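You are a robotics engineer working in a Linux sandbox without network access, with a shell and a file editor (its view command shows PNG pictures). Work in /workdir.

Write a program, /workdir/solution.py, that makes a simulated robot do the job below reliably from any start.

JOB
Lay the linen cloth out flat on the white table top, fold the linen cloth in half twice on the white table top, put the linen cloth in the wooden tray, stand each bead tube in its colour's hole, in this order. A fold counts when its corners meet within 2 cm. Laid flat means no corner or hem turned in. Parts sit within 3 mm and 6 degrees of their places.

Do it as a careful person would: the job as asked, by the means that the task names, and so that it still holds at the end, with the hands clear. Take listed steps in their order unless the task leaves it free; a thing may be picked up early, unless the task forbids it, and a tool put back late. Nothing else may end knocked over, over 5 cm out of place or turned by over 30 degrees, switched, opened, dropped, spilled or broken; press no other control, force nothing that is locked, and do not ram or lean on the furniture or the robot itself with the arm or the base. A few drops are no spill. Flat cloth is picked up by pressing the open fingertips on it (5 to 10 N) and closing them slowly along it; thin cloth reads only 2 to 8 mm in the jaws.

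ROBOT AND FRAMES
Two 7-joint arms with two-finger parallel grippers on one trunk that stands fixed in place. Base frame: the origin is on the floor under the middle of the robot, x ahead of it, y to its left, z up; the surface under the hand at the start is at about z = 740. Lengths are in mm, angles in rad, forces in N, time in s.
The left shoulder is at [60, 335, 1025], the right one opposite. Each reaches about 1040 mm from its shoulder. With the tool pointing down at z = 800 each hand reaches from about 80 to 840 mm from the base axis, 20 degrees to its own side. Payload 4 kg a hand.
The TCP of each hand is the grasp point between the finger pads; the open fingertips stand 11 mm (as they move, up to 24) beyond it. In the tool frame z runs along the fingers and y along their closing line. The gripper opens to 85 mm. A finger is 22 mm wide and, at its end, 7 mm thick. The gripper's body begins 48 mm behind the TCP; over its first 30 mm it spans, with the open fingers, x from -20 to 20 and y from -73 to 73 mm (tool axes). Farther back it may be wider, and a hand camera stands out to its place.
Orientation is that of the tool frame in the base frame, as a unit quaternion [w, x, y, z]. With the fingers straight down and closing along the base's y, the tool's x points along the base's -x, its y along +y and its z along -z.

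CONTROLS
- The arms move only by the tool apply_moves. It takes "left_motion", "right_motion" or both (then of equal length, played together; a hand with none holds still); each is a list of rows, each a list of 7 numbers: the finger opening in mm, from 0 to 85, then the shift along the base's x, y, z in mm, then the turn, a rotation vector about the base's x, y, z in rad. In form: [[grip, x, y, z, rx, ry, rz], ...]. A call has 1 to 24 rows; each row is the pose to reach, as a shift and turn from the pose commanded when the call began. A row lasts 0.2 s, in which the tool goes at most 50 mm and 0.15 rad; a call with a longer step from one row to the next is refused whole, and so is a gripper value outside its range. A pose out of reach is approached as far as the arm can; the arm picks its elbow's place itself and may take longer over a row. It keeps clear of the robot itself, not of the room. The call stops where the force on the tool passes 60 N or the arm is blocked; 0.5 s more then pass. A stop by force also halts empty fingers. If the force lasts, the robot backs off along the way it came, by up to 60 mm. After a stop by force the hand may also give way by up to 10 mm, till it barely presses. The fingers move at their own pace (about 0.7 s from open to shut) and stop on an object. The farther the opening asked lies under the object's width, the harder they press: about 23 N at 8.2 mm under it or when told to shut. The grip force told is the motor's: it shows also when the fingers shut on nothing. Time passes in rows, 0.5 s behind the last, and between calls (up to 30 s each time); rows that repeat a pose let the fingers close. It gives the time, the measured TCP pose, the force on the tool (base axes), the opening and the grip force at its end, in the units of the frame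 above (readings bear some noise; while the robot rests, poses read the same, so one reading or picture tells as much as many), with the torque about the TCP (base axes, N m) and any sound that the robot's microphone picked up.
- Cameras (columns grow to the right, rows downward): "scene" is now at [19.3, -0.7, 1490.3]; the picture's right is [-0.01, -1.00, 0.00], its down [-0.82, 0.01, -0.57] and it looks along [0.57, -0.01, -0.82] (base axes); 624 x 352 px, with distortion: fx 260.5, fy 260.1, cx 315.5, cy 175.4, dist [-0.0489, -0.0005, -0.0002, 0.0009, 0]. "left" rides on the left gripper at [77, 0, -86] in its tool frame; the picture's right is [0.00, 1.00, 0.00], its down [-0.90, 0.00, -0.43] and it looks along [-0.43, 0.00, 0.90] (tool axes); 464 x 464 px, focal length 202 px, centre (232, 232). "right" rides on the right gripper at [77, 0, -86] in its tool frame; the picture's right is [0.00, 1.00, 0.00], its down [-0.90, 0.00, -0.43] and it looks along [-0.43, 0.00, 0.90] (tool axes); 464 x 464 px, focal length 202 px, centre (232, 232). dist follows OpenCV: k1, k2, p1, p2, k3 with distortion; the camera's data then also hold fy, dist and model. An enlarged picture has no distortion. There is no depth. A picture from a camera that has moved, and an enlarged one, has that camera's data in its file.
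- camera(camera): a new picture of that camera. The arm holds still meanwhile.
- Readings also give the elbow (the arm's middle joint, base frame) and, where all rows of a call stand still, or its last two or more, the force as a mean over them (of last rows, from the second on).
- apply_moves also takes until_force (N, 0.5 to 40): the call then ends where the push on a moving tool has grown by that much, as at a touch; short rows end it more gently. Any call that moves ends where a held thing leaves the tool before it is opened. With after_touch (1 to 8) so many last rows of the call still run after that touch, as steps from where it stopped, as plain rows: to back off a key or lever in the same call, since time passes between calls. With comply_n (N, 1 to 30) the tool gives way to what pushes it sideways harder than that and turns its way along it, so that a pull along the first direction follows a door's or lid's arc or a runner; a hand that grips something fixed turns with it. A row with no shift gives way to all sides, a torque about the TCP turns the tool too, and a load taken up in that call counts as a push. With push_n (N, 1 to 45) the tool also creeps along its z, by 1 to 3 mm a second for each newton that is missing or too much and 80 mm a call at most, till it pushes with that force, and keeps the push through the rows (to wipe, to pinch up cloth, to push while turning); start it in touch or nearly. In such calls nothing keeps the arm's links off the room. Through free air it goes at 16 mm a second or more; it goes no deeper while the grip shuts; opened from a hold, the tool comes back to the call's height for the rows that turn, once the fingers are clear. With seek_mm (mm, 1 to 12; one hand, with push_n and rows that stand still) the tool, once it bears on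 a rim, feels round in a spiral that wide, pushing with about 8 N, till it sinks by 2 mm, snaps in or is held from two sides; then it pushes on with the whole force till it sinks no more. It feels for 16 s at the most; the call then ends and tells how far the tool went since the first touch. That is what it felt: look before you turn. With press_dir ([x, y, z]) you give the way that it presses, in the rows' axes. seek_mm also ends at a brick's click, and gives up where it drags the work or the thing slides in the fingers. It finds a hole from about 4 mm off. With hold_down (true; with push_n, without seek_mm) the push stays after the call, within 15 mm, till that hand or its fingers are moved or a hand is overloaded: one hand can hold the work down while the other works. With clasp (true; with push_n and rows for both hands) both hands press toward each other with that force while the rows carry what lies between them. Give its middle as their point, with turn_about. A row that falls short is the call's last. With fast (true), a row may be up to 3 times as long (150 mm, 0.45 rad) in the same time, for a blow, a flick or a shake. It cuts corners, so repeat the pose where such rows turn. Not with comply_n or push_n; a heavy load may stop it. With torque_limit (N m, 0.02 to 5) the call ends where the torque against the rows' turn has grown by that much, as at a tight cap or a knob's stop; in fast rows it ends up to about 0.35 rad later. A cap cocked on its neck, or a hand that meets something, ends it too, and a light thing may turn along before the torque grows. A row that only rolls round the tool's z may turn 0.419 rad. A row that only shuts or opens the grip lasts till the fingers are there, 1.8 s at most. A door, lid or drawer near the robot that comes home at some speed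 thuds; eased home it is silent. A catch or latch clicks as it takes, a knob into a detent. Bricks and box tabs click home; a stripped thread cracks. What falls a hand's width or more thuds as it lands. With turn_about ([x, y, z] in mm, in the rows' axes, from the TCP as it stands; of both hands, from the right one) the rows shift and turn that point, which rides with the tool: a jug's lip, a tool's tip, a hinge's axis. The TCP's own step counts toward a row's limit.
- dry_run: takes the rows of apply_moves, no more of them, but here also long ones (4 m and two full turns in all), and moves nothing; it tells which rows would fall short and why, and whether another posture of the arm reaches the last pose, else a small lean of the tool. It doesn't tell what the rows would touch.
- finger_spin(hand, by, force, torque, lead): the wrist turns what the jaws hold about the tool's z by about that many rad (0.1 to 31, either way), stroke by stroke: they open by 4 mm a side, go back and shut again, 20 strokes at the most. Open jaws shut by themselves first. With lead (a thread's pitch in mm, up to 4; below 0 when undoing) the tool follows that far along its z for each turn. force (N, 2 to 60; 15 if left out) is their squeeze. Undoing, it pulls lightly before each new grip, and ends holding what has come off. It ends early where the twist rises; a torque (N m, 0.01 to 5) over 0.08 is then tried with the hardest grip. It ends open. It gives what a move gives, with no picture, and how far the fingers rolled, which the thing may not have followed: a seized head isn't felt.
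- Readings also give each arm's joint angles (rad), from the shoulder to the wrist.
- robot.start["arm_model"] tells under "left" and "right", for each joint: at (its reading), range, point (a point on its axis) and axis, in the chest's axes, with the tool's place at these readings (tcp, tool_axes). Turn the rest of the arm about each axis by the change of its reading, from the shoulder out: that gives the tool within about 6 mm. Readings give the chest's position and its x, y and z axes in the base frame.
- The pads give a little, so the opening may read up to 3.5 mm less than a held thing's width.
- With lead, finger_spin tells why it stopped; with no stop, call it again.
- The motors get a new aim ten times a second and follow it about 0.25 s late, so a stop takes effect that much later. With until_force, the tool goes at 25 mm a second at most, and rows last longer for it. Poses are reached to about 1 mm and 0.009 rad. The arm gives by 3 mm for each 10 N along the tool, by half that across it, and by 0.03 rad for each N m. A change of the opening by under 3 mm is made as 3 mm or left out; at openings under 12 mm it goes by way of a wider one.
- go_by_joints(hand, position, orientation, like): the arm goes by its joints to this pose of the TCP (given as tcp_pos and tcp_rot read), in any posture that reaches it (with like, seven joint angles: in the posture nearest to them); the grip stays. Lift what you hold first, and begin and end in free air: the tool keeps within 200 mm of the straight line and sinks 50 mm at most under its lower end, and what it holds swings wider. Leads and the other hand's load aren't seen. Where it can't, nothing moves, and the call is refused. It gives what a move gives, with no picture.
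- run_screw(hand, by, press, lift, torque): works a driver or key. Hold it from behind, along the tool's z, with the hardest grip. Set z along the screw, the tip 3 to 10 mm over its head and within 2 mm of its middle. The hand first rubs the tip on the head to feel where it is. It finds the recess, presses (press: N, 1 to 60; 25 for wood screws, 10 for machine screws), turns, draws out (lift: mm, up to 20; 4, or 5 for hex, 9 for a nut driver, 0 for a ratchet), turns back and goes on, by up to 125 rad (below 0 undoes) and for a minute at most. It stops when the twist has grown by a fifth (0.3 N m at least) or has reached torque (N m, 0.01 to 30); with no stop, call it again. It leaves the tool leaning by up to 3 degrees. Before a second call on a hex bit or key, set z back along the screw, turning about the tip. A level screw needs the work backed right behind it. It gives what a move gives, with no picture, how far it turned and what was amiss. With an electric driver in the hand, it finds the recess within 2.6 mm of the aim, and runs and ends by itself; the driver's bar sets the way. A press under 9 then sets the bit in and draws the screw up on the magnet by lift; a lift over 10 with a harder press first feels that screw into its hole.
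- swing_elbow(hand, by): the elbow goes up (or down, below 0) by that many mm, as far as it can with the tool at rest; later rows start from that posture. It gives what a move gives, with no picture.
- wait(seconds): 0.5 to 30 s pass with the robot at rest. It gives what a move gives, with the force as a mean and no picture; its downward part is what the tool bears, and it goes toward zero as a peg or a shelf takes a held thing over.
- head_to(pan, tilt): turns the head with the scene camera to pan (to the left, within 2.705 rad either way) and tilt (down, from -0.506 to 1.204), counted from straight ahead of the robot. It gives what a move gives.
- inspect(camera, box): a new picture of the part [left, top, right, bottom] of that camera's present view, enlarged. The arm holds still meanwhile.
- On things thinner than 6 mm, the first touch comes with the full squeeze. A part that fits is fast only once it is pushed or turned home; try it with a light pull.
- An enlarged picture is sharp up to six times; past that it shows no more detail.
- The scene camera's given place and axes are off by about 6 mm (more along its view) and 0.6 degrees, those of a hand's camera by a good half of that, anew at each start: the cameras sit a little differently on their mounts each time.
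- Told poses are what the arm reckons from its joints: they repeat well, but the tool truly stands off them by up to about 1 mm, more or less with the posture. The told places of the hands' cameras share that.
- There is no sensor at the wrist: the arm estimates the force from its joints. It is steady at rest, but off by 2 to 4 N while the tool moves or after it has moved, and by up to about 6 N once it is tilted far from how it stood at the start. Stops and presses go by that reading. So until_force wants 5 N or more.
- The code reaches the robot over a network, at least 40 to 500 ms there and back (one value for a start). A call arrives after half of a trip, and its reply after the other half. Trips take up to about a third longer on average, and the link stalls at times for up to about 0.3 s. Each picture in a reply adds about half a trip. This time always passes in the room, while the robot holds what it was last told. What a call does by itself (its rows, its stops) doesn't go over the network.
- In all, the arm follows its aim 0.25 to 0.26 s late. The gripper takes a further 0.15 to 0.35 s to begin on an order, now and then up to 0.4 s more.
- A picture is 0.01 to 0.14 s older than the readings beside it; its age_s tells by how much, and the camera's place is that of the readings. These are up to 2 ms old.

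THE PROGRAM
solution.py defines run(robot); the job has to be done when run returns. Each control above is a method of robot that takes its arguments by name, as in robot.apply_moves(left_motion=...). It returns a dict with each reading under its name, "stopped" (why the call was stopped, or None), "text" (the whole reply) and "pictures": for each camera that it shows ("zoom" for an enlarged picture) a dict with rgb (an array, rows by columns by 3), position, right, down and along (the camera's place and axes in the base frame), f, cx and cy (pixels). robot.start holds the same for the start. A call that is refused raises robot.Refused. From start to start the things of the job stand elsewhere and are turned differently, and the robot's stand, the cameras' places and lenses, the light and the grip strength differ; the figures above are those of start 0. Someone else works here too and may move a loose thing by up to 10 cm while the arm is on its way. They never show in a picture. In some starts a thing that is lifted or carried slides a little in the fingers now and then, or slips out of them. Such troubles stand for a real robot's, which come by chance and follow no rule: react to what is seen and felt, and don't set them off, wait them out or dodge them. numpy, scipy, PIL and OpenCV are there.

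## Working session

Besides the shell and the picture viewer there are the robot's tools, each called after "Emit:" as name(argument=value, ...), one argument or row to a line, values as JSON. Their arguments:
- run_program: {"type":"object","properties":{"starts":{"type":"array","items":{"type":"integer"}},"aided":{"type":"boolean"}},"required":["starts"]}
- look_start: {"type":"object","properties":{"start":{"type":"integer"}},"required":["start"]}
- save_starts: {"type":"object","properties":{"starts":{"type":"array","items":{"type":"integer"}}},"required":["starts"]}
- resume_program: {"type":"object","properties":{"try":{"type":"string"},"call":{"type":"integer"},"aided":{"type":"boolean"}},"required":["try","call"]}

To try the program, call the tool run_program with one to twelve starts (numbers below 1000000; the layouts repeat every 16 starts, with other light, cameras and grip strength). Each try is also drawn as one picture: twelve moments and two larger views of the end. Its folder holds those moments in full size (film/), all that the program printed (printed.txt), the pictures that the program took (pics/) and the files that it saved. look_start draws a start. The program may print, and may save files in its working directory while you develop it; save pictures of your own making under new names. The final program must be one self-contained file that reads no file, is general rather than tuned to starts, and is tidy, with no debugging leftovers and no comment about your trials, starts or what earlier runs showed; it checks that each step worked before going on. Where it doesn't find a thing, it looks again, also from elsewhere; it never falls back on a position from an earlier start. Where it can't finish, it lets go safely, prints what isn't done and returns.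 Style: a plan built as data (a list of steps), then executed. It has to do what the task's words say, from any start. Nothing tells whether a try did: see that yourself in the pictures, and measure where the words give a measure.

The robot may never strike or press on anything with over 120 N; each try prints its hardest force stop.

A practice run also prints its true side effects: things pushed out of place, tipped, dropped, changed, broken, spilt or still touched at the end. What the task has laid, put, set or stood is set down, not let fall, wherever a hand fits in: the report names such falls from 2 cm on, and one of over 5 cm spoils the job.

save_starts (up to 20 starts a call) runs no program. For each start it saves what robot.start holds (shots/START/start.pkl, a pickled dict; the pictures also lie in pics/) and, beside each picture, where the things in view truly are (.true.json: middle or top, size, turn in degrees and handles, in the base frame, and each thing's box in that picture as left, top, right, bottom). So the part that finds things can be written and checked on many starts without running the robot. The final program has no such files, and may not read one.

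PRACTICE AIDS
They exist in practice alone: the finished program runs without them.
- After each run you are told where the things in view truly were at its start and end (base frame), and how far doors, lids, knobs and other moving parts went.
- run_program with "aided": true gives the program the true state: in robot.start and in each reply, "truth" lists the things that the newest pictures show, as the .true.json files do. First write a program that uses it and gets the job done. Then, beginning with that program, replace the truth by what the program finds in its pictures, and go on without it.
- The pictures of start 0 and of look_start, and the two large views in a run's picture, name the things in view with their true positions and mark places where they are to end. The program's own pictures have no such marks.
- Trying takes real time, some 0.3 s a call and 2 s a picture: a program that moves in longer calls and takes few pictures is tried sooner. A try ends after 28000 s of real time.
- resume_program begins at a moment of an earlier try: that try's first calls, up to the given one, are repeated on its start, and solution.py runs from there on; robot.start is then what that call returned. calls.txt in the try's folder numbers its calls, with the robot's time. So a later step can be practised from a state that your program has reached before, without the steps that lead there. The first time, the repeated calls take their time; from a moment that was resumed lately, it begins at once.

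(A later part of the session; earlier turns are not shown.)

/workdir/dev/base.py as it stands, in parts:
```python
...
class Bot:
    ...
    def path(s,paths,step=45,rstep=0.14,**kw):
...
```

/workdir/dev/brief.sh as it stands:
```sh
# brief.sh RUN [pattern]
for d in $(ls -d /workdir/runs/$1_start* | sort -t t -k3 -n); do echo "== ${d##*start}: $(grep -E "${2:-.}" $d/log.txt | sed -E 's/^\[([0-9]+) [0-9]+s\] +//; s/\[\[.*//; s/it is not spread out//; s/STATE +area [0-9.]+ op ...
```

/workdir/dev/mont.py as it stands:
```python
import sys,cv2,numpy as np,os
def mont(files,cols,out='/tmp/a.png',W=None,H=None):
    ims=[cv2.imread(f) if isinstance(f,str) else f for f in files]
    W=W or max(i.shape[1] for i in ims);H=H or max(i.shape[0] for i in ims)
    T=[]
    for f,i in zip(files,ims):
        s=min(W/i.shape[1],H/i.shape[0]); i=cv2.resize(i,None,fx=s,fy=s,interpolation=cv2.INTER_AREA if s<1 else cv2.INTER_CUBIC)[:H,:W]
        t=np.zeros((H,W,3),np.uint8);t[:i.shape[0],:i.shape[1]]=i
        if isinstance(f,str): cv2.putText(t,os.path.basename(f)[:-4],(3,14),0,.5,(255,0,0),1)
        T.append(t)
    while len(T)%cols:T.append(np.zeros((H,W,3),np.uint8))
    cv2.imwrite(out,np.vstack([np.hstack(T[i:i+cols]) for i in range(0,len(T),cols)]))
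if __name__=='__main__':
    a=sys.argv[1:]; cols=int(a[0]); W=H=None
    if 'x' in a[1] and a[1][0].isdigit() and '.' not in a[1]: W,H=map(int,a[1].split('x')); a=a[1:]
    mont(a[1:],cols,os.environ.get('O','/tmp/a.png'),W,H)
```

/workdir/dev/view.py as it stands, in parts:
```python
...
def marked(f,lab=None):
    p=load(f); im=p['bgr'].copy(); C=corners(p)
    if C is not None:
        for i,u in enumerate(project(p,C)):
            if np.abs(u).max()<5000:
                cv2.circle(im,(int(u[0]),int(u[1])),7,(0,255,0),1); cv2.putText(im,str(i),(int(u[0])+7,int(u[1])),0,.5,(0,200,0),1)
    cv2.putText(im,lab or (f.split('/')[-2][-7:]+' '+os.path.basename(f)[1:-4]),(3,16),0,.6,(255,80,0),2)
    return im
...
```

```bash
cd /workdir; cat src/i_flat.py dev/hook.py dev/load.py dev/view.py
```

```text
# ---------------------------------------------------------------- laying the cloth flat

CORNER_DEPTH, CORNER_OPENING = 26., 44.
LANE = 147.             # from the table's left edge to the middle of the strip that the cloth is laid on
HEM_SPAN = CLOTH_SIDE - 59.
HEM_LAY = ((0, 290), (30, 250), (130, 160), (220, 70), (270, 25), (300, 10))       # depth and height of the hands
CORNER_LAY = ((20, 400), (50, 350), (170, 230), (290, 110), (360, 35), (400, 12))


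@dataclass
class Hold:
    """A corner of the outline, the pose that pinches it, and the hand's yaw when the corner is laid down."""
    corner: Corner
    pose: Pose
    final_yaw: float


def hold_options(bench, hand, corner, final_place, final_inward):
    options = []
    p = corner.point + (CORNER_DEPTH - min(corner.blunt, 8)) * corner.inward
    for cost, pose in pinch_options(bench, hand, p, bearing(corner.inward), CORNER_OPENING) if bench.table.holds(p, 12) else ():
        final = upright(hand, final_place, TABLE_Z + 10, pose.yaw + bearing(final_inward) - bearing(corner.inward)).within()
        if abs(final.twist) < 2.4 and bench.has_room(final, CORNER_OPENING):
            options.append((cost + .1 * abs(final.twist - pose.twist), Hold(corner, pose, final.yaw)))
    return options[:6]


def lay_place(table, depth, way, across=0.):
    """A place on the lane; way is 1 when the cloth is laid away from the robot and -1 when toward it."""
    return table.point(LANE + across, depth if way > 0 else 345 - depth)


def trust(corner, hints):
    """How likely a corner is one of the cloth's own, by its looks and by what was let go or missed near it."""
    near = [weight for p, weight in hints if norm(corner.point - p) < 48]
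    return max([corner.likeness, *near]) + min([0., *near])


def choose_pair(bench, cloth, hints):
    """The two corners that most likely end a hem and that the hands can take, with the way to lay them."""
    table, pairs = bench.table, []
    for first in cloth.corners:
        for second in cloth.corners:
            length = norm(second.point - first.point)
            if 135 < length < 335:
                crooked = np.abs(sag(cloth.stretch(first.index, second.index))).max()
                trusts = trust(first, hints), trust(second, hints)
                hem = np.exp(-((length - CLOTH_SIDE + 6) / 28) ** 2 - (crooked / 35) ** 2) * max(trusts)
                across = min(trusts) * (length > CLOTH_SIDE + 14)
                pairs.append((sum(trusts) + 1.2 * hem - 1.2 * across + min(length, 260) / 260 - crooked / 150, first, second))
    best = (.6, None)
    for worth, first, second in sorted(pairs, key=lambda pair: -pair[0]):
        out = -left_of(second.point - first.point)
        for way, corners in ((1, (second, first)), (-1, (first, second))):
            swing = abs(wrap(bearing(way * table.back) - bearing(out)))
            if swing > 2.1 or worth <= best[0]:
                continue
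            options = [hold_options(bench, hand, corner, lay_place(table, 300, way, -SIDE[hand] * HEM_SPAN / 2),
                                    SIDE[hand] * table.right - way * table.back) for hand, corner in zip(HANDS, corners)]
            for cost_left, left in options[0]:
                for cost_right, right in options[1]:
                    value = worth - .15 * swing - .15 * (cost_left + cost_right) - .05 * (way < 0)
                    if value > best[0] and apart(left.pose, right.pose, CORNER_OPENING):
                        best = (value, ([left, right], way))
    return best[1]


def choose_corner(bench, cloth, hints):
    """The outlying corner that is most likely one of the cloth's own and that a hand can take."""
    table, best = bench.table, (-np.inf, None)
    for corner in cloth.corners + [cloth.corner_at(index) for index in cloth.four_corners()]:
        worth = trust(corner, hints) + .3 * np.exp(-corner.blunt / 4) + norm(corner.point - cloth.middle) / 150
        for hand in HANDS:
            for cost, hold in hold_options(bench, hand, corner, lay_place(table, 400, 1), -table.back):
                value = worth - .2 * cost - .1 * (hand == "right")
                if value > best[0]:
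                    best = (value, hold)
    return best[1]


def take_corners(bench, holds):
    """Look at each corner closely and pinch it. True if all are held."""
    arms, poses = bench.arms, []
    hands = [hold.pose.hand for hold in holds]
    arms.park(*(hand for hand in HANDS if hand not in hands)) if len(hands) < 2 else None
    arms.travel(*(replace(hold.pose, tip=hold.pose.tip - hold.pose.axes @ [25, 0, 100]) for hold in holds), opening=60)
    for hold in holds:
        pose, corner = hold.pose, hold.corner
        near = find_cloth(arms.close_view(pose.hand, around(corner.point, TABLE_Z, 90)), corner.point, 110)
        again = min(near.corners, key=lambda other: norm(other.point - corner.point), default=None) if near else None
        if again is not None and norm(again.point - corner.point) < 30:
            pose = pose.at(again.point + (CORNER_DEPTH - min(again.blunt, 8)) * again.inward)
        elif near is None or cv2.pointPolygonTest(near.outline.astype(np.float32), tuple(pose.tip[:2]), False) < 0:
            return False
        poses.append(pose)
    return pinch(arms, poses, CORNER_OPENING, 9)


def release(arms, poses, opening):
    """Open the fingers just above the table and lift them clear."""
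    low = [pose.at(z=pose.tip[2] + abs(pose.axes[2, 1]) * opening / 2) for pose in poses]
    arms.move(low, low, low, low, opening=opening)
    arms.rise([pose.hand for pose in poses], 40)


def lay_by_hem(bench, holds, way):
    """Hang the cloth from both hands with the hem between them taut, and lay it down along the lane."""
    arms, table = bench.arms, bench.table

    def hands_at(depth, height, span):
        return [upright(hand, lay_place(table, depth, way, -SIDE[hand] * span / 2), TABLE_Z + height, hold.final_yaw).within(700)
                for hand, hold in zip(HANDS, holds)]

    span = min(norm(holds[0].pose.tip - holds[1].pose.tip) - 30, HEM_SPAN - 30)
    middle = np.mean([hold.pose.tip[:2] for hold in holds], 0)
    along = unit(holds[0].pose.tip[:2] - holds[1].pose.tip[:2])
    arms.move([hold.pose.at(middle + SIDE[hold.pose.hand] * along * (span + 15) / 2, TABLE_Z + 210).within() for hold in holds],
              hands_at(*HEM_LAY[0], max(span, 150)), step=40)
    arms.move(hands_at(*HEM_LAY[0], HEM_SPAN), step=8, until_force=5)
    span = norm(arms.pose("left").tip - arms.pose("right").tip)
    print("span", round(span), [arms.gap(hand) for hand in HANDS])
    stations = [hands_at(depth, height, span) for depth, height in HEM_LAY[1:]]
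    arms.move(*stations, step=25)
    release(arms, stations[-1], CORNER_OPENING)


def lay_by_corner(bench, hold):
    """Hang the cloth from one corner and lay it down along the lane, so that the lowest corner comes free."""
    arms = bench.arms
    stations = [upright(hold.pose.hand, lay_place(bench.table, depth, 1), TABLE_Z + height, hold.final_yaw).within(700)
                for depth, height in CORNER_LAY]
    arms.move(hold.pose.at(z=TABLE_Z + 250).within(), stations[0], stations[0], step=40)
    arms.move(*stations[1:], step=28)
    release(arms, stations[-1:], CORNER_OPENING)


def spread_once(bench, cloth, hints, two_hands):
    """One lay, by two corners if a pair offers and by one if not. Gives the hints for the next."""
    arms = bench.arms
    pair = choose_pair(bench, cloth, hints) if two_hands else None
    holds = pair[0] if pair else [choose_corner(bench, cloth, hints)]
    if holds[0] is None:
        raise Trouble("no corner of the cloth is in reach")
    report(bench, cloth, holds, pair and pair[1])
    hands = [hold.pose.hand for hold in holds]
    try:
        if not take_corners(bench, holds):
            raise Slip("the pinch came up empty")
        if pair:
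            lay_by_hem(bench, *pair)
        else:
            lay_by_corner(bench, holds[0])
    except Slip as slip:
        print("TROUBLE", slip)
        missed = [(hold.corner.point, -.4) for hold in holds if not holds_cloth(arms, [hold.pose.hand])]
        let_go(bench)
        return hints + missed
    return [(arms.pose(hold.pose.hand).tip[:2], .85 * trust(hold.corner, hints)) for hold in holds]


def lay_flat(bench):
    cloth, hints, smoothed, areas = look_at_cloth(bench), [], False, []
    for _ in range(LAYS):
        flaw = cloth.flaw()
        report(bench, cloth, [], flaw)
        if flaw is None:
            return
        creased = [corner for corner in map(cloth.corner_at, cloth.four_corners()) if corner.angle < 82 or corner.blunt > 4]
        if cloth.area > .88 * CLOTH_SIDE ** 2 and not smoothed and creased:
            print("ACT strokes", len(creased))
            for corner in creased:
                way = unit(corner.point - cloth.middle)
                stroke(bench, corner.point - 30 * way, way)
            smoothed = True
        else:
            areas.append(cloth.area / CLOTH_SIDE ** 2)
            stuck = len(areas) > 3 and max(areas[-3:]) < min(areas[-4] + .06, .62)
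            hints, smoothed = spread_once(bench, cloth, hints, not stuck), False
            areas = [] if stuck else areas
        cloth = look_at_cloth(bench, bench.table.point(LANE, 190))
    report(bench, cloth, [], cloth.flaw())
    raise Trouble("the cloth does not lie flat")



# ======== development hooks
import pickle, sys, traceback
np.set_printoptions(precision=1, suppress=True, linewidth=200, legacy='1.25')
_LOG = open('log.txt', 'w'); _say = print
class DEV: n = 0; calls = 0; truth = {}; arms = None; raw = []
def print(*a):
    _LOG.write('[%d %.0fs] ' % (DEV.calls, DEV.arms.reading['clock'] if DEV.arms else 0) + ' '.join(str(x) for x in a) + '\n'); _LOG.flush()
def _note(o):
    if 'truth' in o:
        DEV.raw = o['truth']
        for t in o['truth']: DEV.truth[t['name'] + ('' if 'centre' in t else ' top')] = t
_call = Arms.call
def _dev_call(self, control, **kw):
    if DEV.arms is None: _note(self.robot.start)
    DEV.arms = self; DEV.calls += 1
    o = _call(self, control, **kw); _note(o)
    if o.get('stopped') and 'until_force' not in kw: print('STOPPED', o['stopped'])
    if control == 'apply_moves' and 'short' in o['text']: print('SHORT', [l for l in o['text'].split('\n') if 'short' in l])
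    if control in ('camera', 'inspect'):
        p = o['pictures']['zoom' if control == 'inspect' else kw['camera']]; q = dict(p); DEV.n += 1
        q['rgb'] = cv2.imencode('.png', p['rgb'][..., ::-1])[1]; q['truth'] = DEV.raw; q['camera'] = kw['camera']; q['mount'] = self.mounts[kw['camera']]
        q['read'] = {k: v for k, v in self.reading.items() if k not in ('pictures', 'truth', 'text', 'arm_model')}
        f = sys._getframe(1)
        while f.f_code.co_name in ('view', 'close_view', 'search', '<lambda>', 'find', '<listcomp>'): f = f.f_back
        pickle.dump(q, open('d%03d_%s.pkl' % (DEV.calls, f.f_code.co_name), 'wb'))
    return o
Arms.call = _dev_call
def true_corners(): return np.array(DEV.truth['linen cloth']['own_corners'])
def attempt(f, *a):
    try: return f(*a)
    except Trouble as e: print('TROUBLE', f.__name__, a[1:], e)
    except Exception: print(traceback.format_exc())
def report(bench, cloth, holds, what):
    C = true_corners(); T = bench.table
    if not holds:
        print('STATE', what, 'area', round(cloth.area / 274 ** 2, 2), 'open', DEV.truth['linen cloth']['lies_open'], np.round(np.c_[T.place(C), C[:, 2] - 740]).astype(int).tolist())
        DEV.states = getattr(DEV, 'states', []) + [DEV.calls]
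    else:
        print('  ACT', {None: 'kite', 1: 'away', -1: 'toward'}[what], *['%s c%d@%d a%d l%.2f lean%.1f' % (h.pose.hand[0], np.linalg.norm(C[:, :2] - h.corner.point, axis=1).argmin(), np.linalg.norm(C[:, :2] - h.corner.point, axis=1).min(), h.corner.angle, h.corner.likeness, norm(h.pose.lean)) for h in holds], 'L%d' % norm(holds[0].corner.point - holds[-1].corner.point))
def look_away(b): b.arms.robot.head_to(pan=-2.6, tilt=-.4)
import sys,glob,pickle,os,time
sys.path.insert(0,'/workdir/dev')
from view import load
from mont import mont
for _f in sorted(glob.glob('/workdir/src/[a-z]_*.py')): exec(compile(open(_f).read(),_f,'exec'))
def tru(p,n): return [t for t in p['truth'] if t['name']==n]
def true_table(p):
    t=tru(p,'white table top')[0]; y=np.radians(t['yaw']); back=heading(y+np.pi/2)
    return Table(np.array(t['top'][:2])+340*left_of(back)-312.5*back,back)
def true_tray(p):
    T=tru(p,'wooden tray'); top=np.array([t for t in T if 'top' in t][0]['top'][:2]); c=[t for t in T if 'centre' in t][0]; mid=np.array(c['centre'][:2])
    y=np.radians(c['yaw']); u=max((heading(y+k*np.pi/2) for k in range(4)),key=lambda u:u@(mid-top))
    return Tray((top+mid-25*u)/2,u,{})
np.set_printoptions(precision=1,suppress=True,linewidth=200)
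import pickle,glob,cv2,numpy as np,sys,os
sys.path.insert(0,'/workdir/dev')
from base import project
from mont import mont
def load(f):
    p=pickle.load(open(f,'rb')); p['bgr']=cv2.imdecode(p['rgb'],1); p['rgb']=p['bgr'][...,::-1].copy(); return p
def corners(p):
    c=[t for t in (p.get('truth') or []) if t['name']=='linen cloth']
    return np.array(c[0]['own_corners']) if c else None
def marked(f,lab=None):
    p=load(f); im=p['bgr'].copy(); C=corners(p)
    if C is not None:
        for i,u in enumerate(project(p,C)):
            if np.abs(u).max()<5000:
                cv2.circle(im,(int(u[0]),int(u[1])),7,(0,255,0),1); cv2.putText(im,str(i),(int(u[0])+7,int(u[1])),0,.5,(0,200,0),1)
    cv2.putText(im,lab or (f.split('/')[-2][-7:]+' '+os.path.basename(f)[1:-4]),(3,16),0,.6,(255,80,0),2)
    return im
if __name__=='__main__':
    a=sys.argv[1:]; W,H=map(int,a[1].split('x'))
    mont([marked(f) for f in a[2:]],int(a[0]),os.environ.get('O','/tmp/a.png'),W,H)
```

```bash
cd /workdir; sh dev/brief.sh 020 "STATE|ACT|TROUBLE|Error|SHORT|span|STOPPED" 140
```

```text
== 0: -> 0.34 |away l c0@8 a96 l0.25 lean0.3 r c3@3 a89 l0.99 lean0.8 L178|span 153 [4.4, 2.0]|-> 0.48 |toward l c2@5 a87 l1.00 r c3@1 a72 l0.16 lean0.7 L210|span 208 [2.0, 2.3]|-> 0.77 |toward l c2@2 a34 l0.00 r c3@4 a52 l0.00 lean0.2 L256|span 214 [2.0, 2.0]|-> 0.78 |toward l c2@2 a26 l0.00 r c3@9 a26 l0.00 lean0.3 L247|STOPPED stopped in row 5 (left hand): the held thing left the tool; the commanded pose is now the measured one|TROUBLE what was held has left the fingers|-> 0.73 |away l c2@6 a63 l0.11 r c1@10 a132 l0.00 lean0.9 L252|span 214 [2.0, 2.0]|-> 0.82 |TROUBLE lay_flat () the cloth does not lie flat|
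== 1: -> 0.31 |away l c3@0 a91 l0.95 r c2@58 a102 l0.28 L192|span 198 [1.5, 2.3]|-> 0.78 |toward l c0@5 a88 l1.00 r c1@5 a90 l0.97 L267|span 215 [1.9, 1.9]|-> 0.87 |toward l c0@5 a62 l0.07 r c1@7 a82 l0.57 L260|span 215 [2.3, 1.9]|-> 0.81 |away l c3@0 a82 l0.89 r c2@5 a96 l0.79 L266|span 215 [1.9, 1.9]|-> 0.91 |strokes 2|STATE None area 0.96 open 0.97 |TROUBLE lay_flat () the cloth does not lie flat|
== 2: -> 0.27 |away l c0@24 a94 l0.25 lean0.1 r c3@6 a95 l0.75 lean0.9 L173|span 157 [4.9, 1.6]|-> 0.39 |toward l c2@3 a87 l1.00 r c3@15 a118 l0.02 lean0.6 L210|span 177 [2.0, 4.3]|-> 0.58 |away l c2@5 a60 l0.04 r c1@4 a91 l0.93 lean0.8 L257|span 215 [2.0, 1.6]|-> 0.87 |away l c1@1 a88 l0.84 r c0@1 a79 l0.79 lean0.4 L261|STOPPED stopped in row 1 (left hand): the arm was blocked (arm near the other arm); the commanded pose is now the measured one|SHORT ['left hand out of reach, approached as far as the arm can: row 1 (row 1: the arm would meet the other arm; short by 18.0 mm and 0.0 r|TROUBLE lay_flat () a move was stopped: stopped in row 1 (left hand): the arm was blocked (arm near the other arm); the commanded pose is no|
== 3: -> 0.23 |kite l c2@4 a78 l0.53 L0|-> 0.4 |away l c2@54 a119 l0.01 lean0.2 r c0@89 a136 l0.00 L258|span 215 [2.4, 1.6]|-> 0.63 |toward l c1@2 a93 l0.91 r c0@5 a88 l1.00 L271|TROUBLE the pinch came up empty|-> 0.59 |away l c2@57 a130 l0.00 r c0@55 a99 l0.42 lean0.3 L251|span 215 [1.9, 8.4]|-> 0.58 |away l c2@45 a125 l0.00 r c0@68 a90 l0.88 lean0.3 L279|span 215 [1.6, 1.9]|-> 0.53 |TROUBLE lay_flat () the cloth does not lie flat|
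== 4: -> 0.23 |kite l c3@12 a71 l0.39 L0|-> 0.41 |away l c3@7 a143 l0.00 lean0.1 r c1@0 a91 l0.96 lean0.1 L281|span 215 [9.6, 1.7]|-> 0.56 |toward l c0@1 a87 l1.00 r c1@1 a67 l0.19 lean0.2 L268|span 215 [2.0, 2.0]|-> 0.82 |away l c2@4 a88 l1.00 r c1@7 a41 l0.00 L258|span 212 [2.0, 2.9]|-> 0.81 |away l c3@4 a94 l0.86 r c2@3 a65 l0.14 lean0.7 L258|span 214 [1.7, 2.0]|-> 0.88 |TROUBLE lay_flat () the cloth does not lie flat|
== 5: -> 0.26 |kite l c2@5 a88 l0.58 L0|-> 0.34 |away l c1@40 a129 l0.00 r c2@3 a46 l0.00 lean0.8 L258|span 215 [2.0, 2.0]|-> 0.48 |toward l c3@5 a89 l0.99 r c2@8 a62 l0.08 lean0.3 L239|span 213 [2.0, 2.4]|-> 0.71 |away l c0@15 a99 l0.51 lean0.3 r c1@6 a89 l0.99 lean0.3 L242|span 215 [2.0, 1.6]|-> 0.92 |strokes 3|STATE a corner is turned in area 0.95 open 0.96 |TROUBLE lay_flat () the cloth does not lie flat|
== 6: -> 0.23 |kite l c3@38 a87 l0.58 L0|-> 0.32 |away l c0@18 a75 l0.39 r c3@47 a52 l0.00 lean0.8 L278|span 214 [3.1, 2.1]|-> 0.43 |away l c0@25 a67 l0.17 r c3@38 a54 l0.01 lean0.4 L265|span 214 [3.1, 2.3]|-> 0.41 |away l c0@30 a58 l0.02 r c3@3 a87 l0.71 lean0.3 L252|span 215 [3.1, 2.9]|-> 0.42 |away l c0@35 a65 l0.08 r c3@2 a120 l0.01 lean0.3 L266|span 215 [4.7, 2.9]|-> 0.4 |TROUBLE lay_flat () the cloth does not lie flat|
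== 8: -> 0.27 |away l c3@2 a92 l0.73 r c2@5 a89 l0.57 lean0.4 L169|span 180 [1.5, 2.0]|-> 0.6 |toward l c3@2 a90 l0.69 r c0@5 a85 l0.98 lean0.6 L252|STOPPED stopped in row 2 (left hand): the held thing left the tool; the commanded pose is now the measured one|TROUBLE what was held has left the fingers|-> 0.54 |away l c3@2 a93 l0.90 r c2@7 a58 l0.02 lean0.7 L232|span 207 [2.0, 2.0]|-> 0.79 |toward l c0@4 a90 l0.83 r c1@4 a94 l0.86 L266|STOPPED stopped in row 2 (right hand): the held thing left the tool; the commanded pose is now the measured one|TROUBLE what was held has left the fingers|-> 0.74 |away l c3@3 a93 l0.76 r c2@28 a56 l0.02 lean0.5 L257|span 215 [2.0, 2.4]|-> 0.79 |TROUBLE lay_flat () the cloth does not lie flat|
== 9: -> 0.24 |kite l c3@35 a82 l0.34 L0|-> 0.34 |away l c3@37 a85 l0.37 lean0.3 r c1@1 a94 l0.80 lean0.3 L248|span 215 [3.1, 1.6]|-> 0.43 |away l c1@4 a66 l0.08 lean0.1 r c0@2 a85 l0.98 lean0.2 L247|STOPPED stopped in row 3 (left hand): the arm was blocked (arm near the other arm); the commanded pose is now the measured one|TROUBLE lay_flat () a move was stopped: stopped in row 3 (left hand): the arm was blocked (arm near the other arm); the commanded pose is no|
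== 10: -> 0.29 |kite l c2@47 a88 l1.00 L0|-> 0.41 |away l c2@36 a60 l0.05 lean0.1 r c0@99 a135 l0.00 L282|span 215 [2.0, 1.6]|-> 0.56 |toward l c2@28 a114 l0.03 r c3@2 a91 l0.97 lean0.1 L244|span 207 [2.8, 1.6]|-> 0.8 |away l c0@6 a92 l0.94 r c3@3 a91 l0.43 L258|TROUBLE the pinch came up empty|-> 0.8 |away l c0@3 a68 l0.21 r c3@10 a77 l0.29 L254|span 213 [2.4, 2.0]|-> 0.85 |TROUBLE lay_flat () the cloth does not lie flat|
== 11: -> 0.24 |kite l c2@3 a83 l0.79 L0|-> 0.37 |away l c2@23 a113 l0.06 lean0.1 r c3@6 a93 l0.58 L210|STOPPED stopped in row 8 (left hand): the force on the tool passed its limit at 60 N (the readings are from after the stop); the commanded p|TROUBLE lay_flat () a move was stopped: stopped in row 8 (left hand): the force on the tool passed its limit at 60 N (the readings are from |
== 13: -> 0.24 |toward l c0@47 a84 l0.54 r c2@4 a86 l0.58 lean0.5 L139|span 214 [3.2, 2.4]|-> 0.35 |away l c3@7 a92 l0.93 lean0.1 r c2@8 a36 l0.00 lean0.4 L242|span 208 [1.6, 2.0]|-> 0.79 |toward l c0@17 a111 l0.07 r c1@6 a88 l1.00 lean0.4 L257|span 214 [2.0, 1.6]|-> 0.88 |strokes 2|STATE None area 0.97 open 0.95 |
```

```bash
cd /workdir; cat > dev/states.py <<'EOF'
# states.py RUN start...  -> montage of look_at_cloth pictures, one row per start
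import sys,glob
sys.path.insert(0,'/workdir/dev')
from view import marked
from mont import mont
import numpy as np
run=sys.argv[1]; pat=sys.argv[2]; cols=int(sys.argv[3]); sz=int(sys.argv[4]); ims=[]
for s in sys.argv[5:]:
    fs=sorted(glob.glob(f'/workdir/runs/{run}_start{s}/d*_{pat}.pkl'))[-cols:]
    row=[marked(f,f's{s} '+f.split('/')[-1][1:4]) for f in fs]
    ims+=row+[np.zeros((10,10,3),np.uint8)]*(cols-len(row))
mont(ims,cols,'/tmp/a.png',sz,sz)
EOF
cat dev/mont.py; python3 dev/states.py 020 look_at_cloth 6 300 0 1 3 4; ls runs/020_start11; cat runs/020_start11/log.txt | cut -c1-250
```

```text
import sys,cv2,numpy as np,os
def mont(files,cols,out='/tmp/a.png',W=None,H=None):
    ims=[cv2.imread(f) if isinstance(f,str) else f for f in files]
    W=W or max(i.shape[1] for i in ims);H=H or max(i.shape[0] for i in ims)
    T=[]
    for f,i in zip(files,ims):
        s=min(W/i.shape[1],H/i.shape[0]); i=cv2.resize(i,None,fx=s,fy=s,interpolation=cv2.INTER_AREA if s<1 else cv2.INTER_CUBIC)[:H,:W]
        t=np.zeros((H,W,3),np.uint8);t[:i.shape[0],:i.shape[1]]=i
        if isinstance(f,str): cv2.putText(t,os.path.basename(f)[:-4],(3,14),0,.5,(255,0,0),1)
        T.append(t)
    while len(T)%cols:T.append(np.zeros((H,W,3),np.uint8))
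    cv2.imwrite(out,np.vstack([np.hstack(T[i:i+cols]) for i in range(0,len(T),cols)]))
if __name__=='__main__':
    a=sys.argv[1:]; cols=int(a[0]); W=H=None
    if 'x' in a[1] and a[1][0].isdigit() and '.' not in a[1]: W,H=map(int,a[1].split('x')); a=a[1:]
    mont(a[1:],cols,os.environ.get('O','/tmp/a.png'),W,H)
calls.txt
d003_find_the_table.pkl
d004_look_over.pkl
d005_look_at_cloth.pkl
d007_look_at_cloth.pkl
d009_take_corners.pkl
d019_look_at_cloth.pkl
d021_look_at_cloth.pkl
d023_take_corners.pkl
d024_take_corners.pkl
film
film.png
log.txt
pics
printed.txt
solution.py
[7 23s] STATE it is not spread out area 0.23 open 0.24 [[107, 138, 14], [173, 188, 0], [210, 182, 1], [113, 292, 2]]
[7 23s]   ACT kite l c2@3 a83 l0.79 lean0.0 L0
[12 39s] pinched [('left', 1.9)]
[21 60s] STATE it is not spread out area 0.35 open 0.37 [[169, 96, 1], [93, 248, 9], [120, 424, 6], [212, 226, 1]]
[21 60s]   ACT away l c2@23 a113 l0.06 lean0.1 r c3@6 a93 l0.58 lean0.0 L210
[26 73s] STOPPED stopped in row 8 (left hand): the force on the tool passed its limit at 60 N (the readings are from after the stop); the commanded pose is now the measured one
[26 73s] TROUBLE lay_flat () a move was stopped: stopped in row 8 (left hand): the force on the tool passed its limit at 60 N (the readings are from after the stop); the commanded pose is now the measured one
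```

View /tmp/a.png

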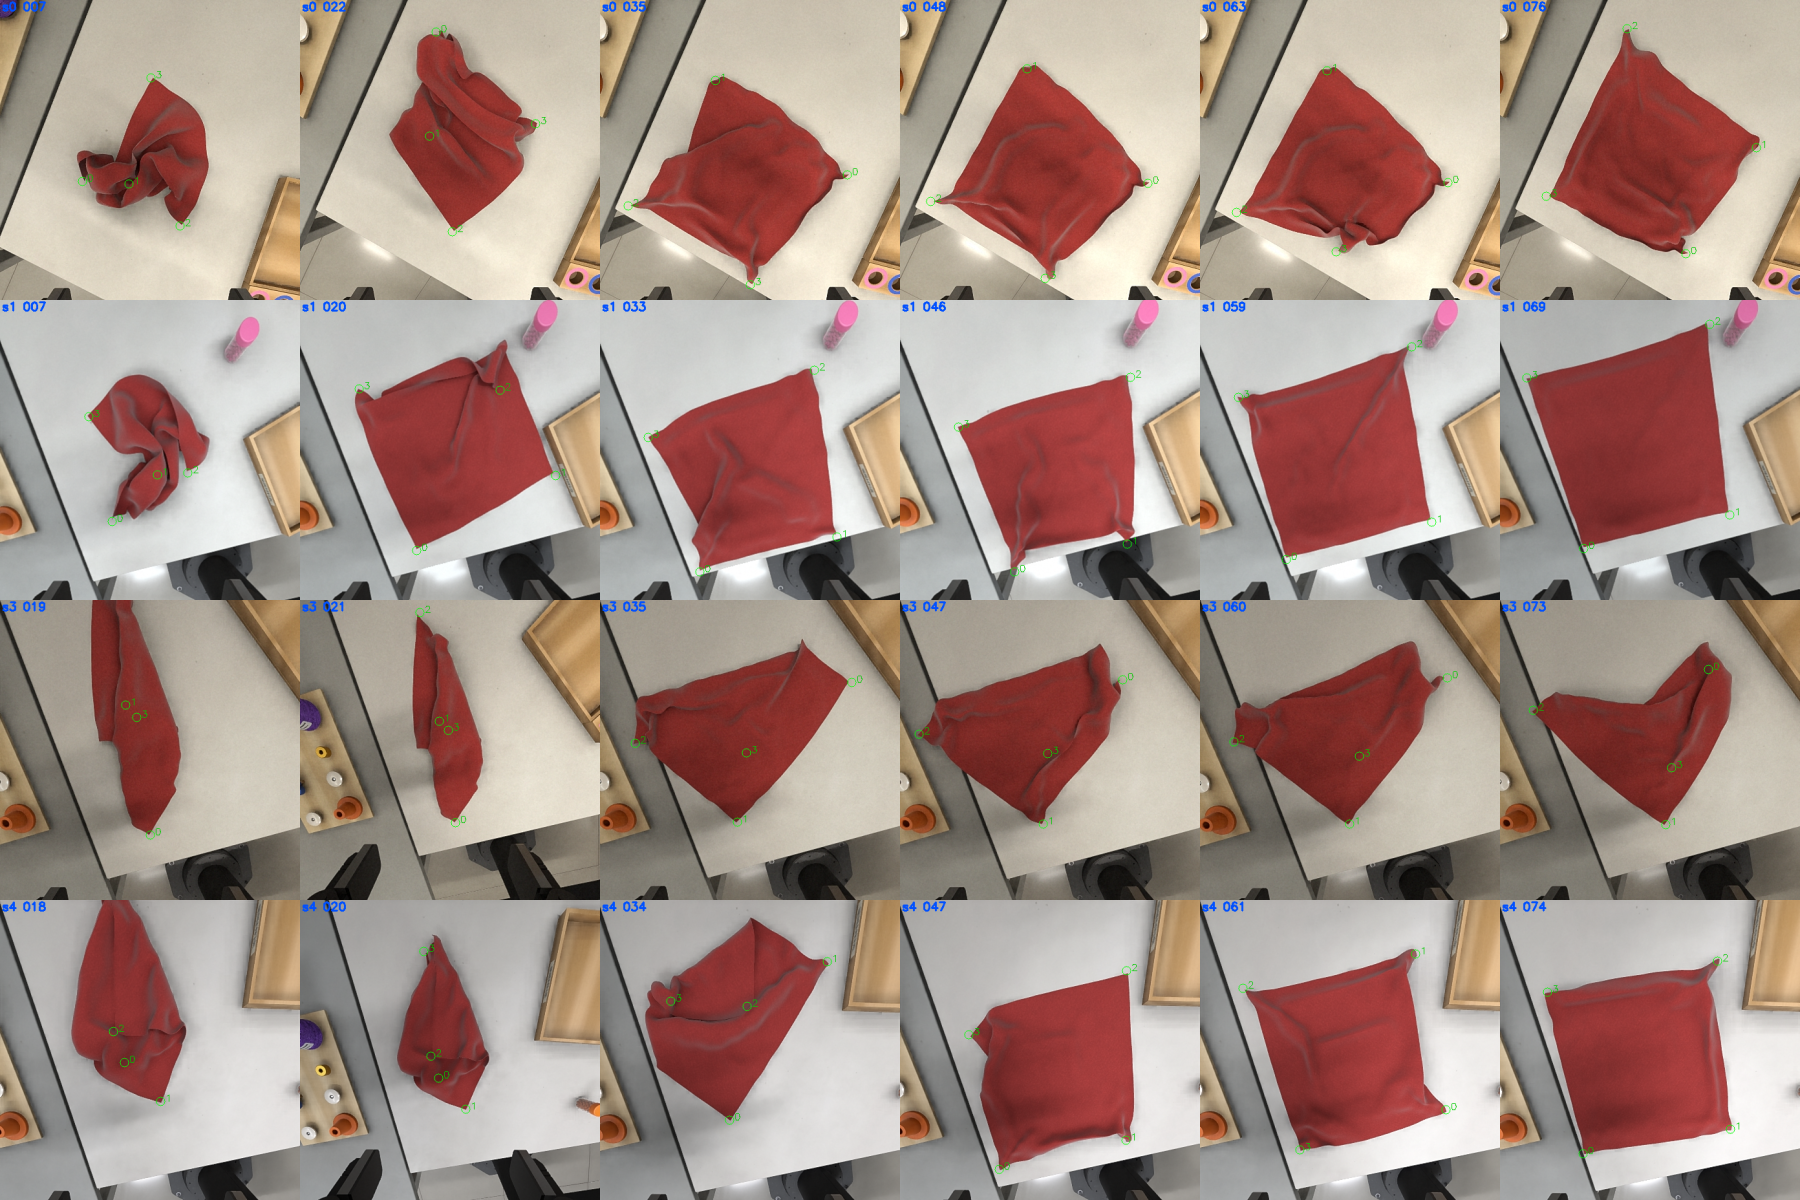

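```bash
cd /workdir; python3 dev/states.py 020 look_at_cloth 6 300 5 6 8 10; cp /tmp/a.png /tmp/b.png; python3 dev/view.py 4 450x450 runs/020_start11/d02[134]*.pkl runs/020_start2/$(ls runs/020_start2 | grep look_at | tail -1); cat runs/020_start11/calls.txt | tail -5 | cut -c1-400; tail -3 runs/020_start2/calls.txt | cut -c1-400;  tail -4 runs/020_start9/calls.txt | cut -c1-400
```

```text
23 66.2 s inspect
24 66.6 s inspect
25 68.5 s apply_moves
26 73.3 s apply_moves
27 76.3 s head_to
51 151.4 s inspect
52 152.3 s apply_moves
53 155.2 s head_to
36 105.1 s inspect
37 105.8 s inspect
38 108.9 s apply_moves
39 112.1 s head_to
```

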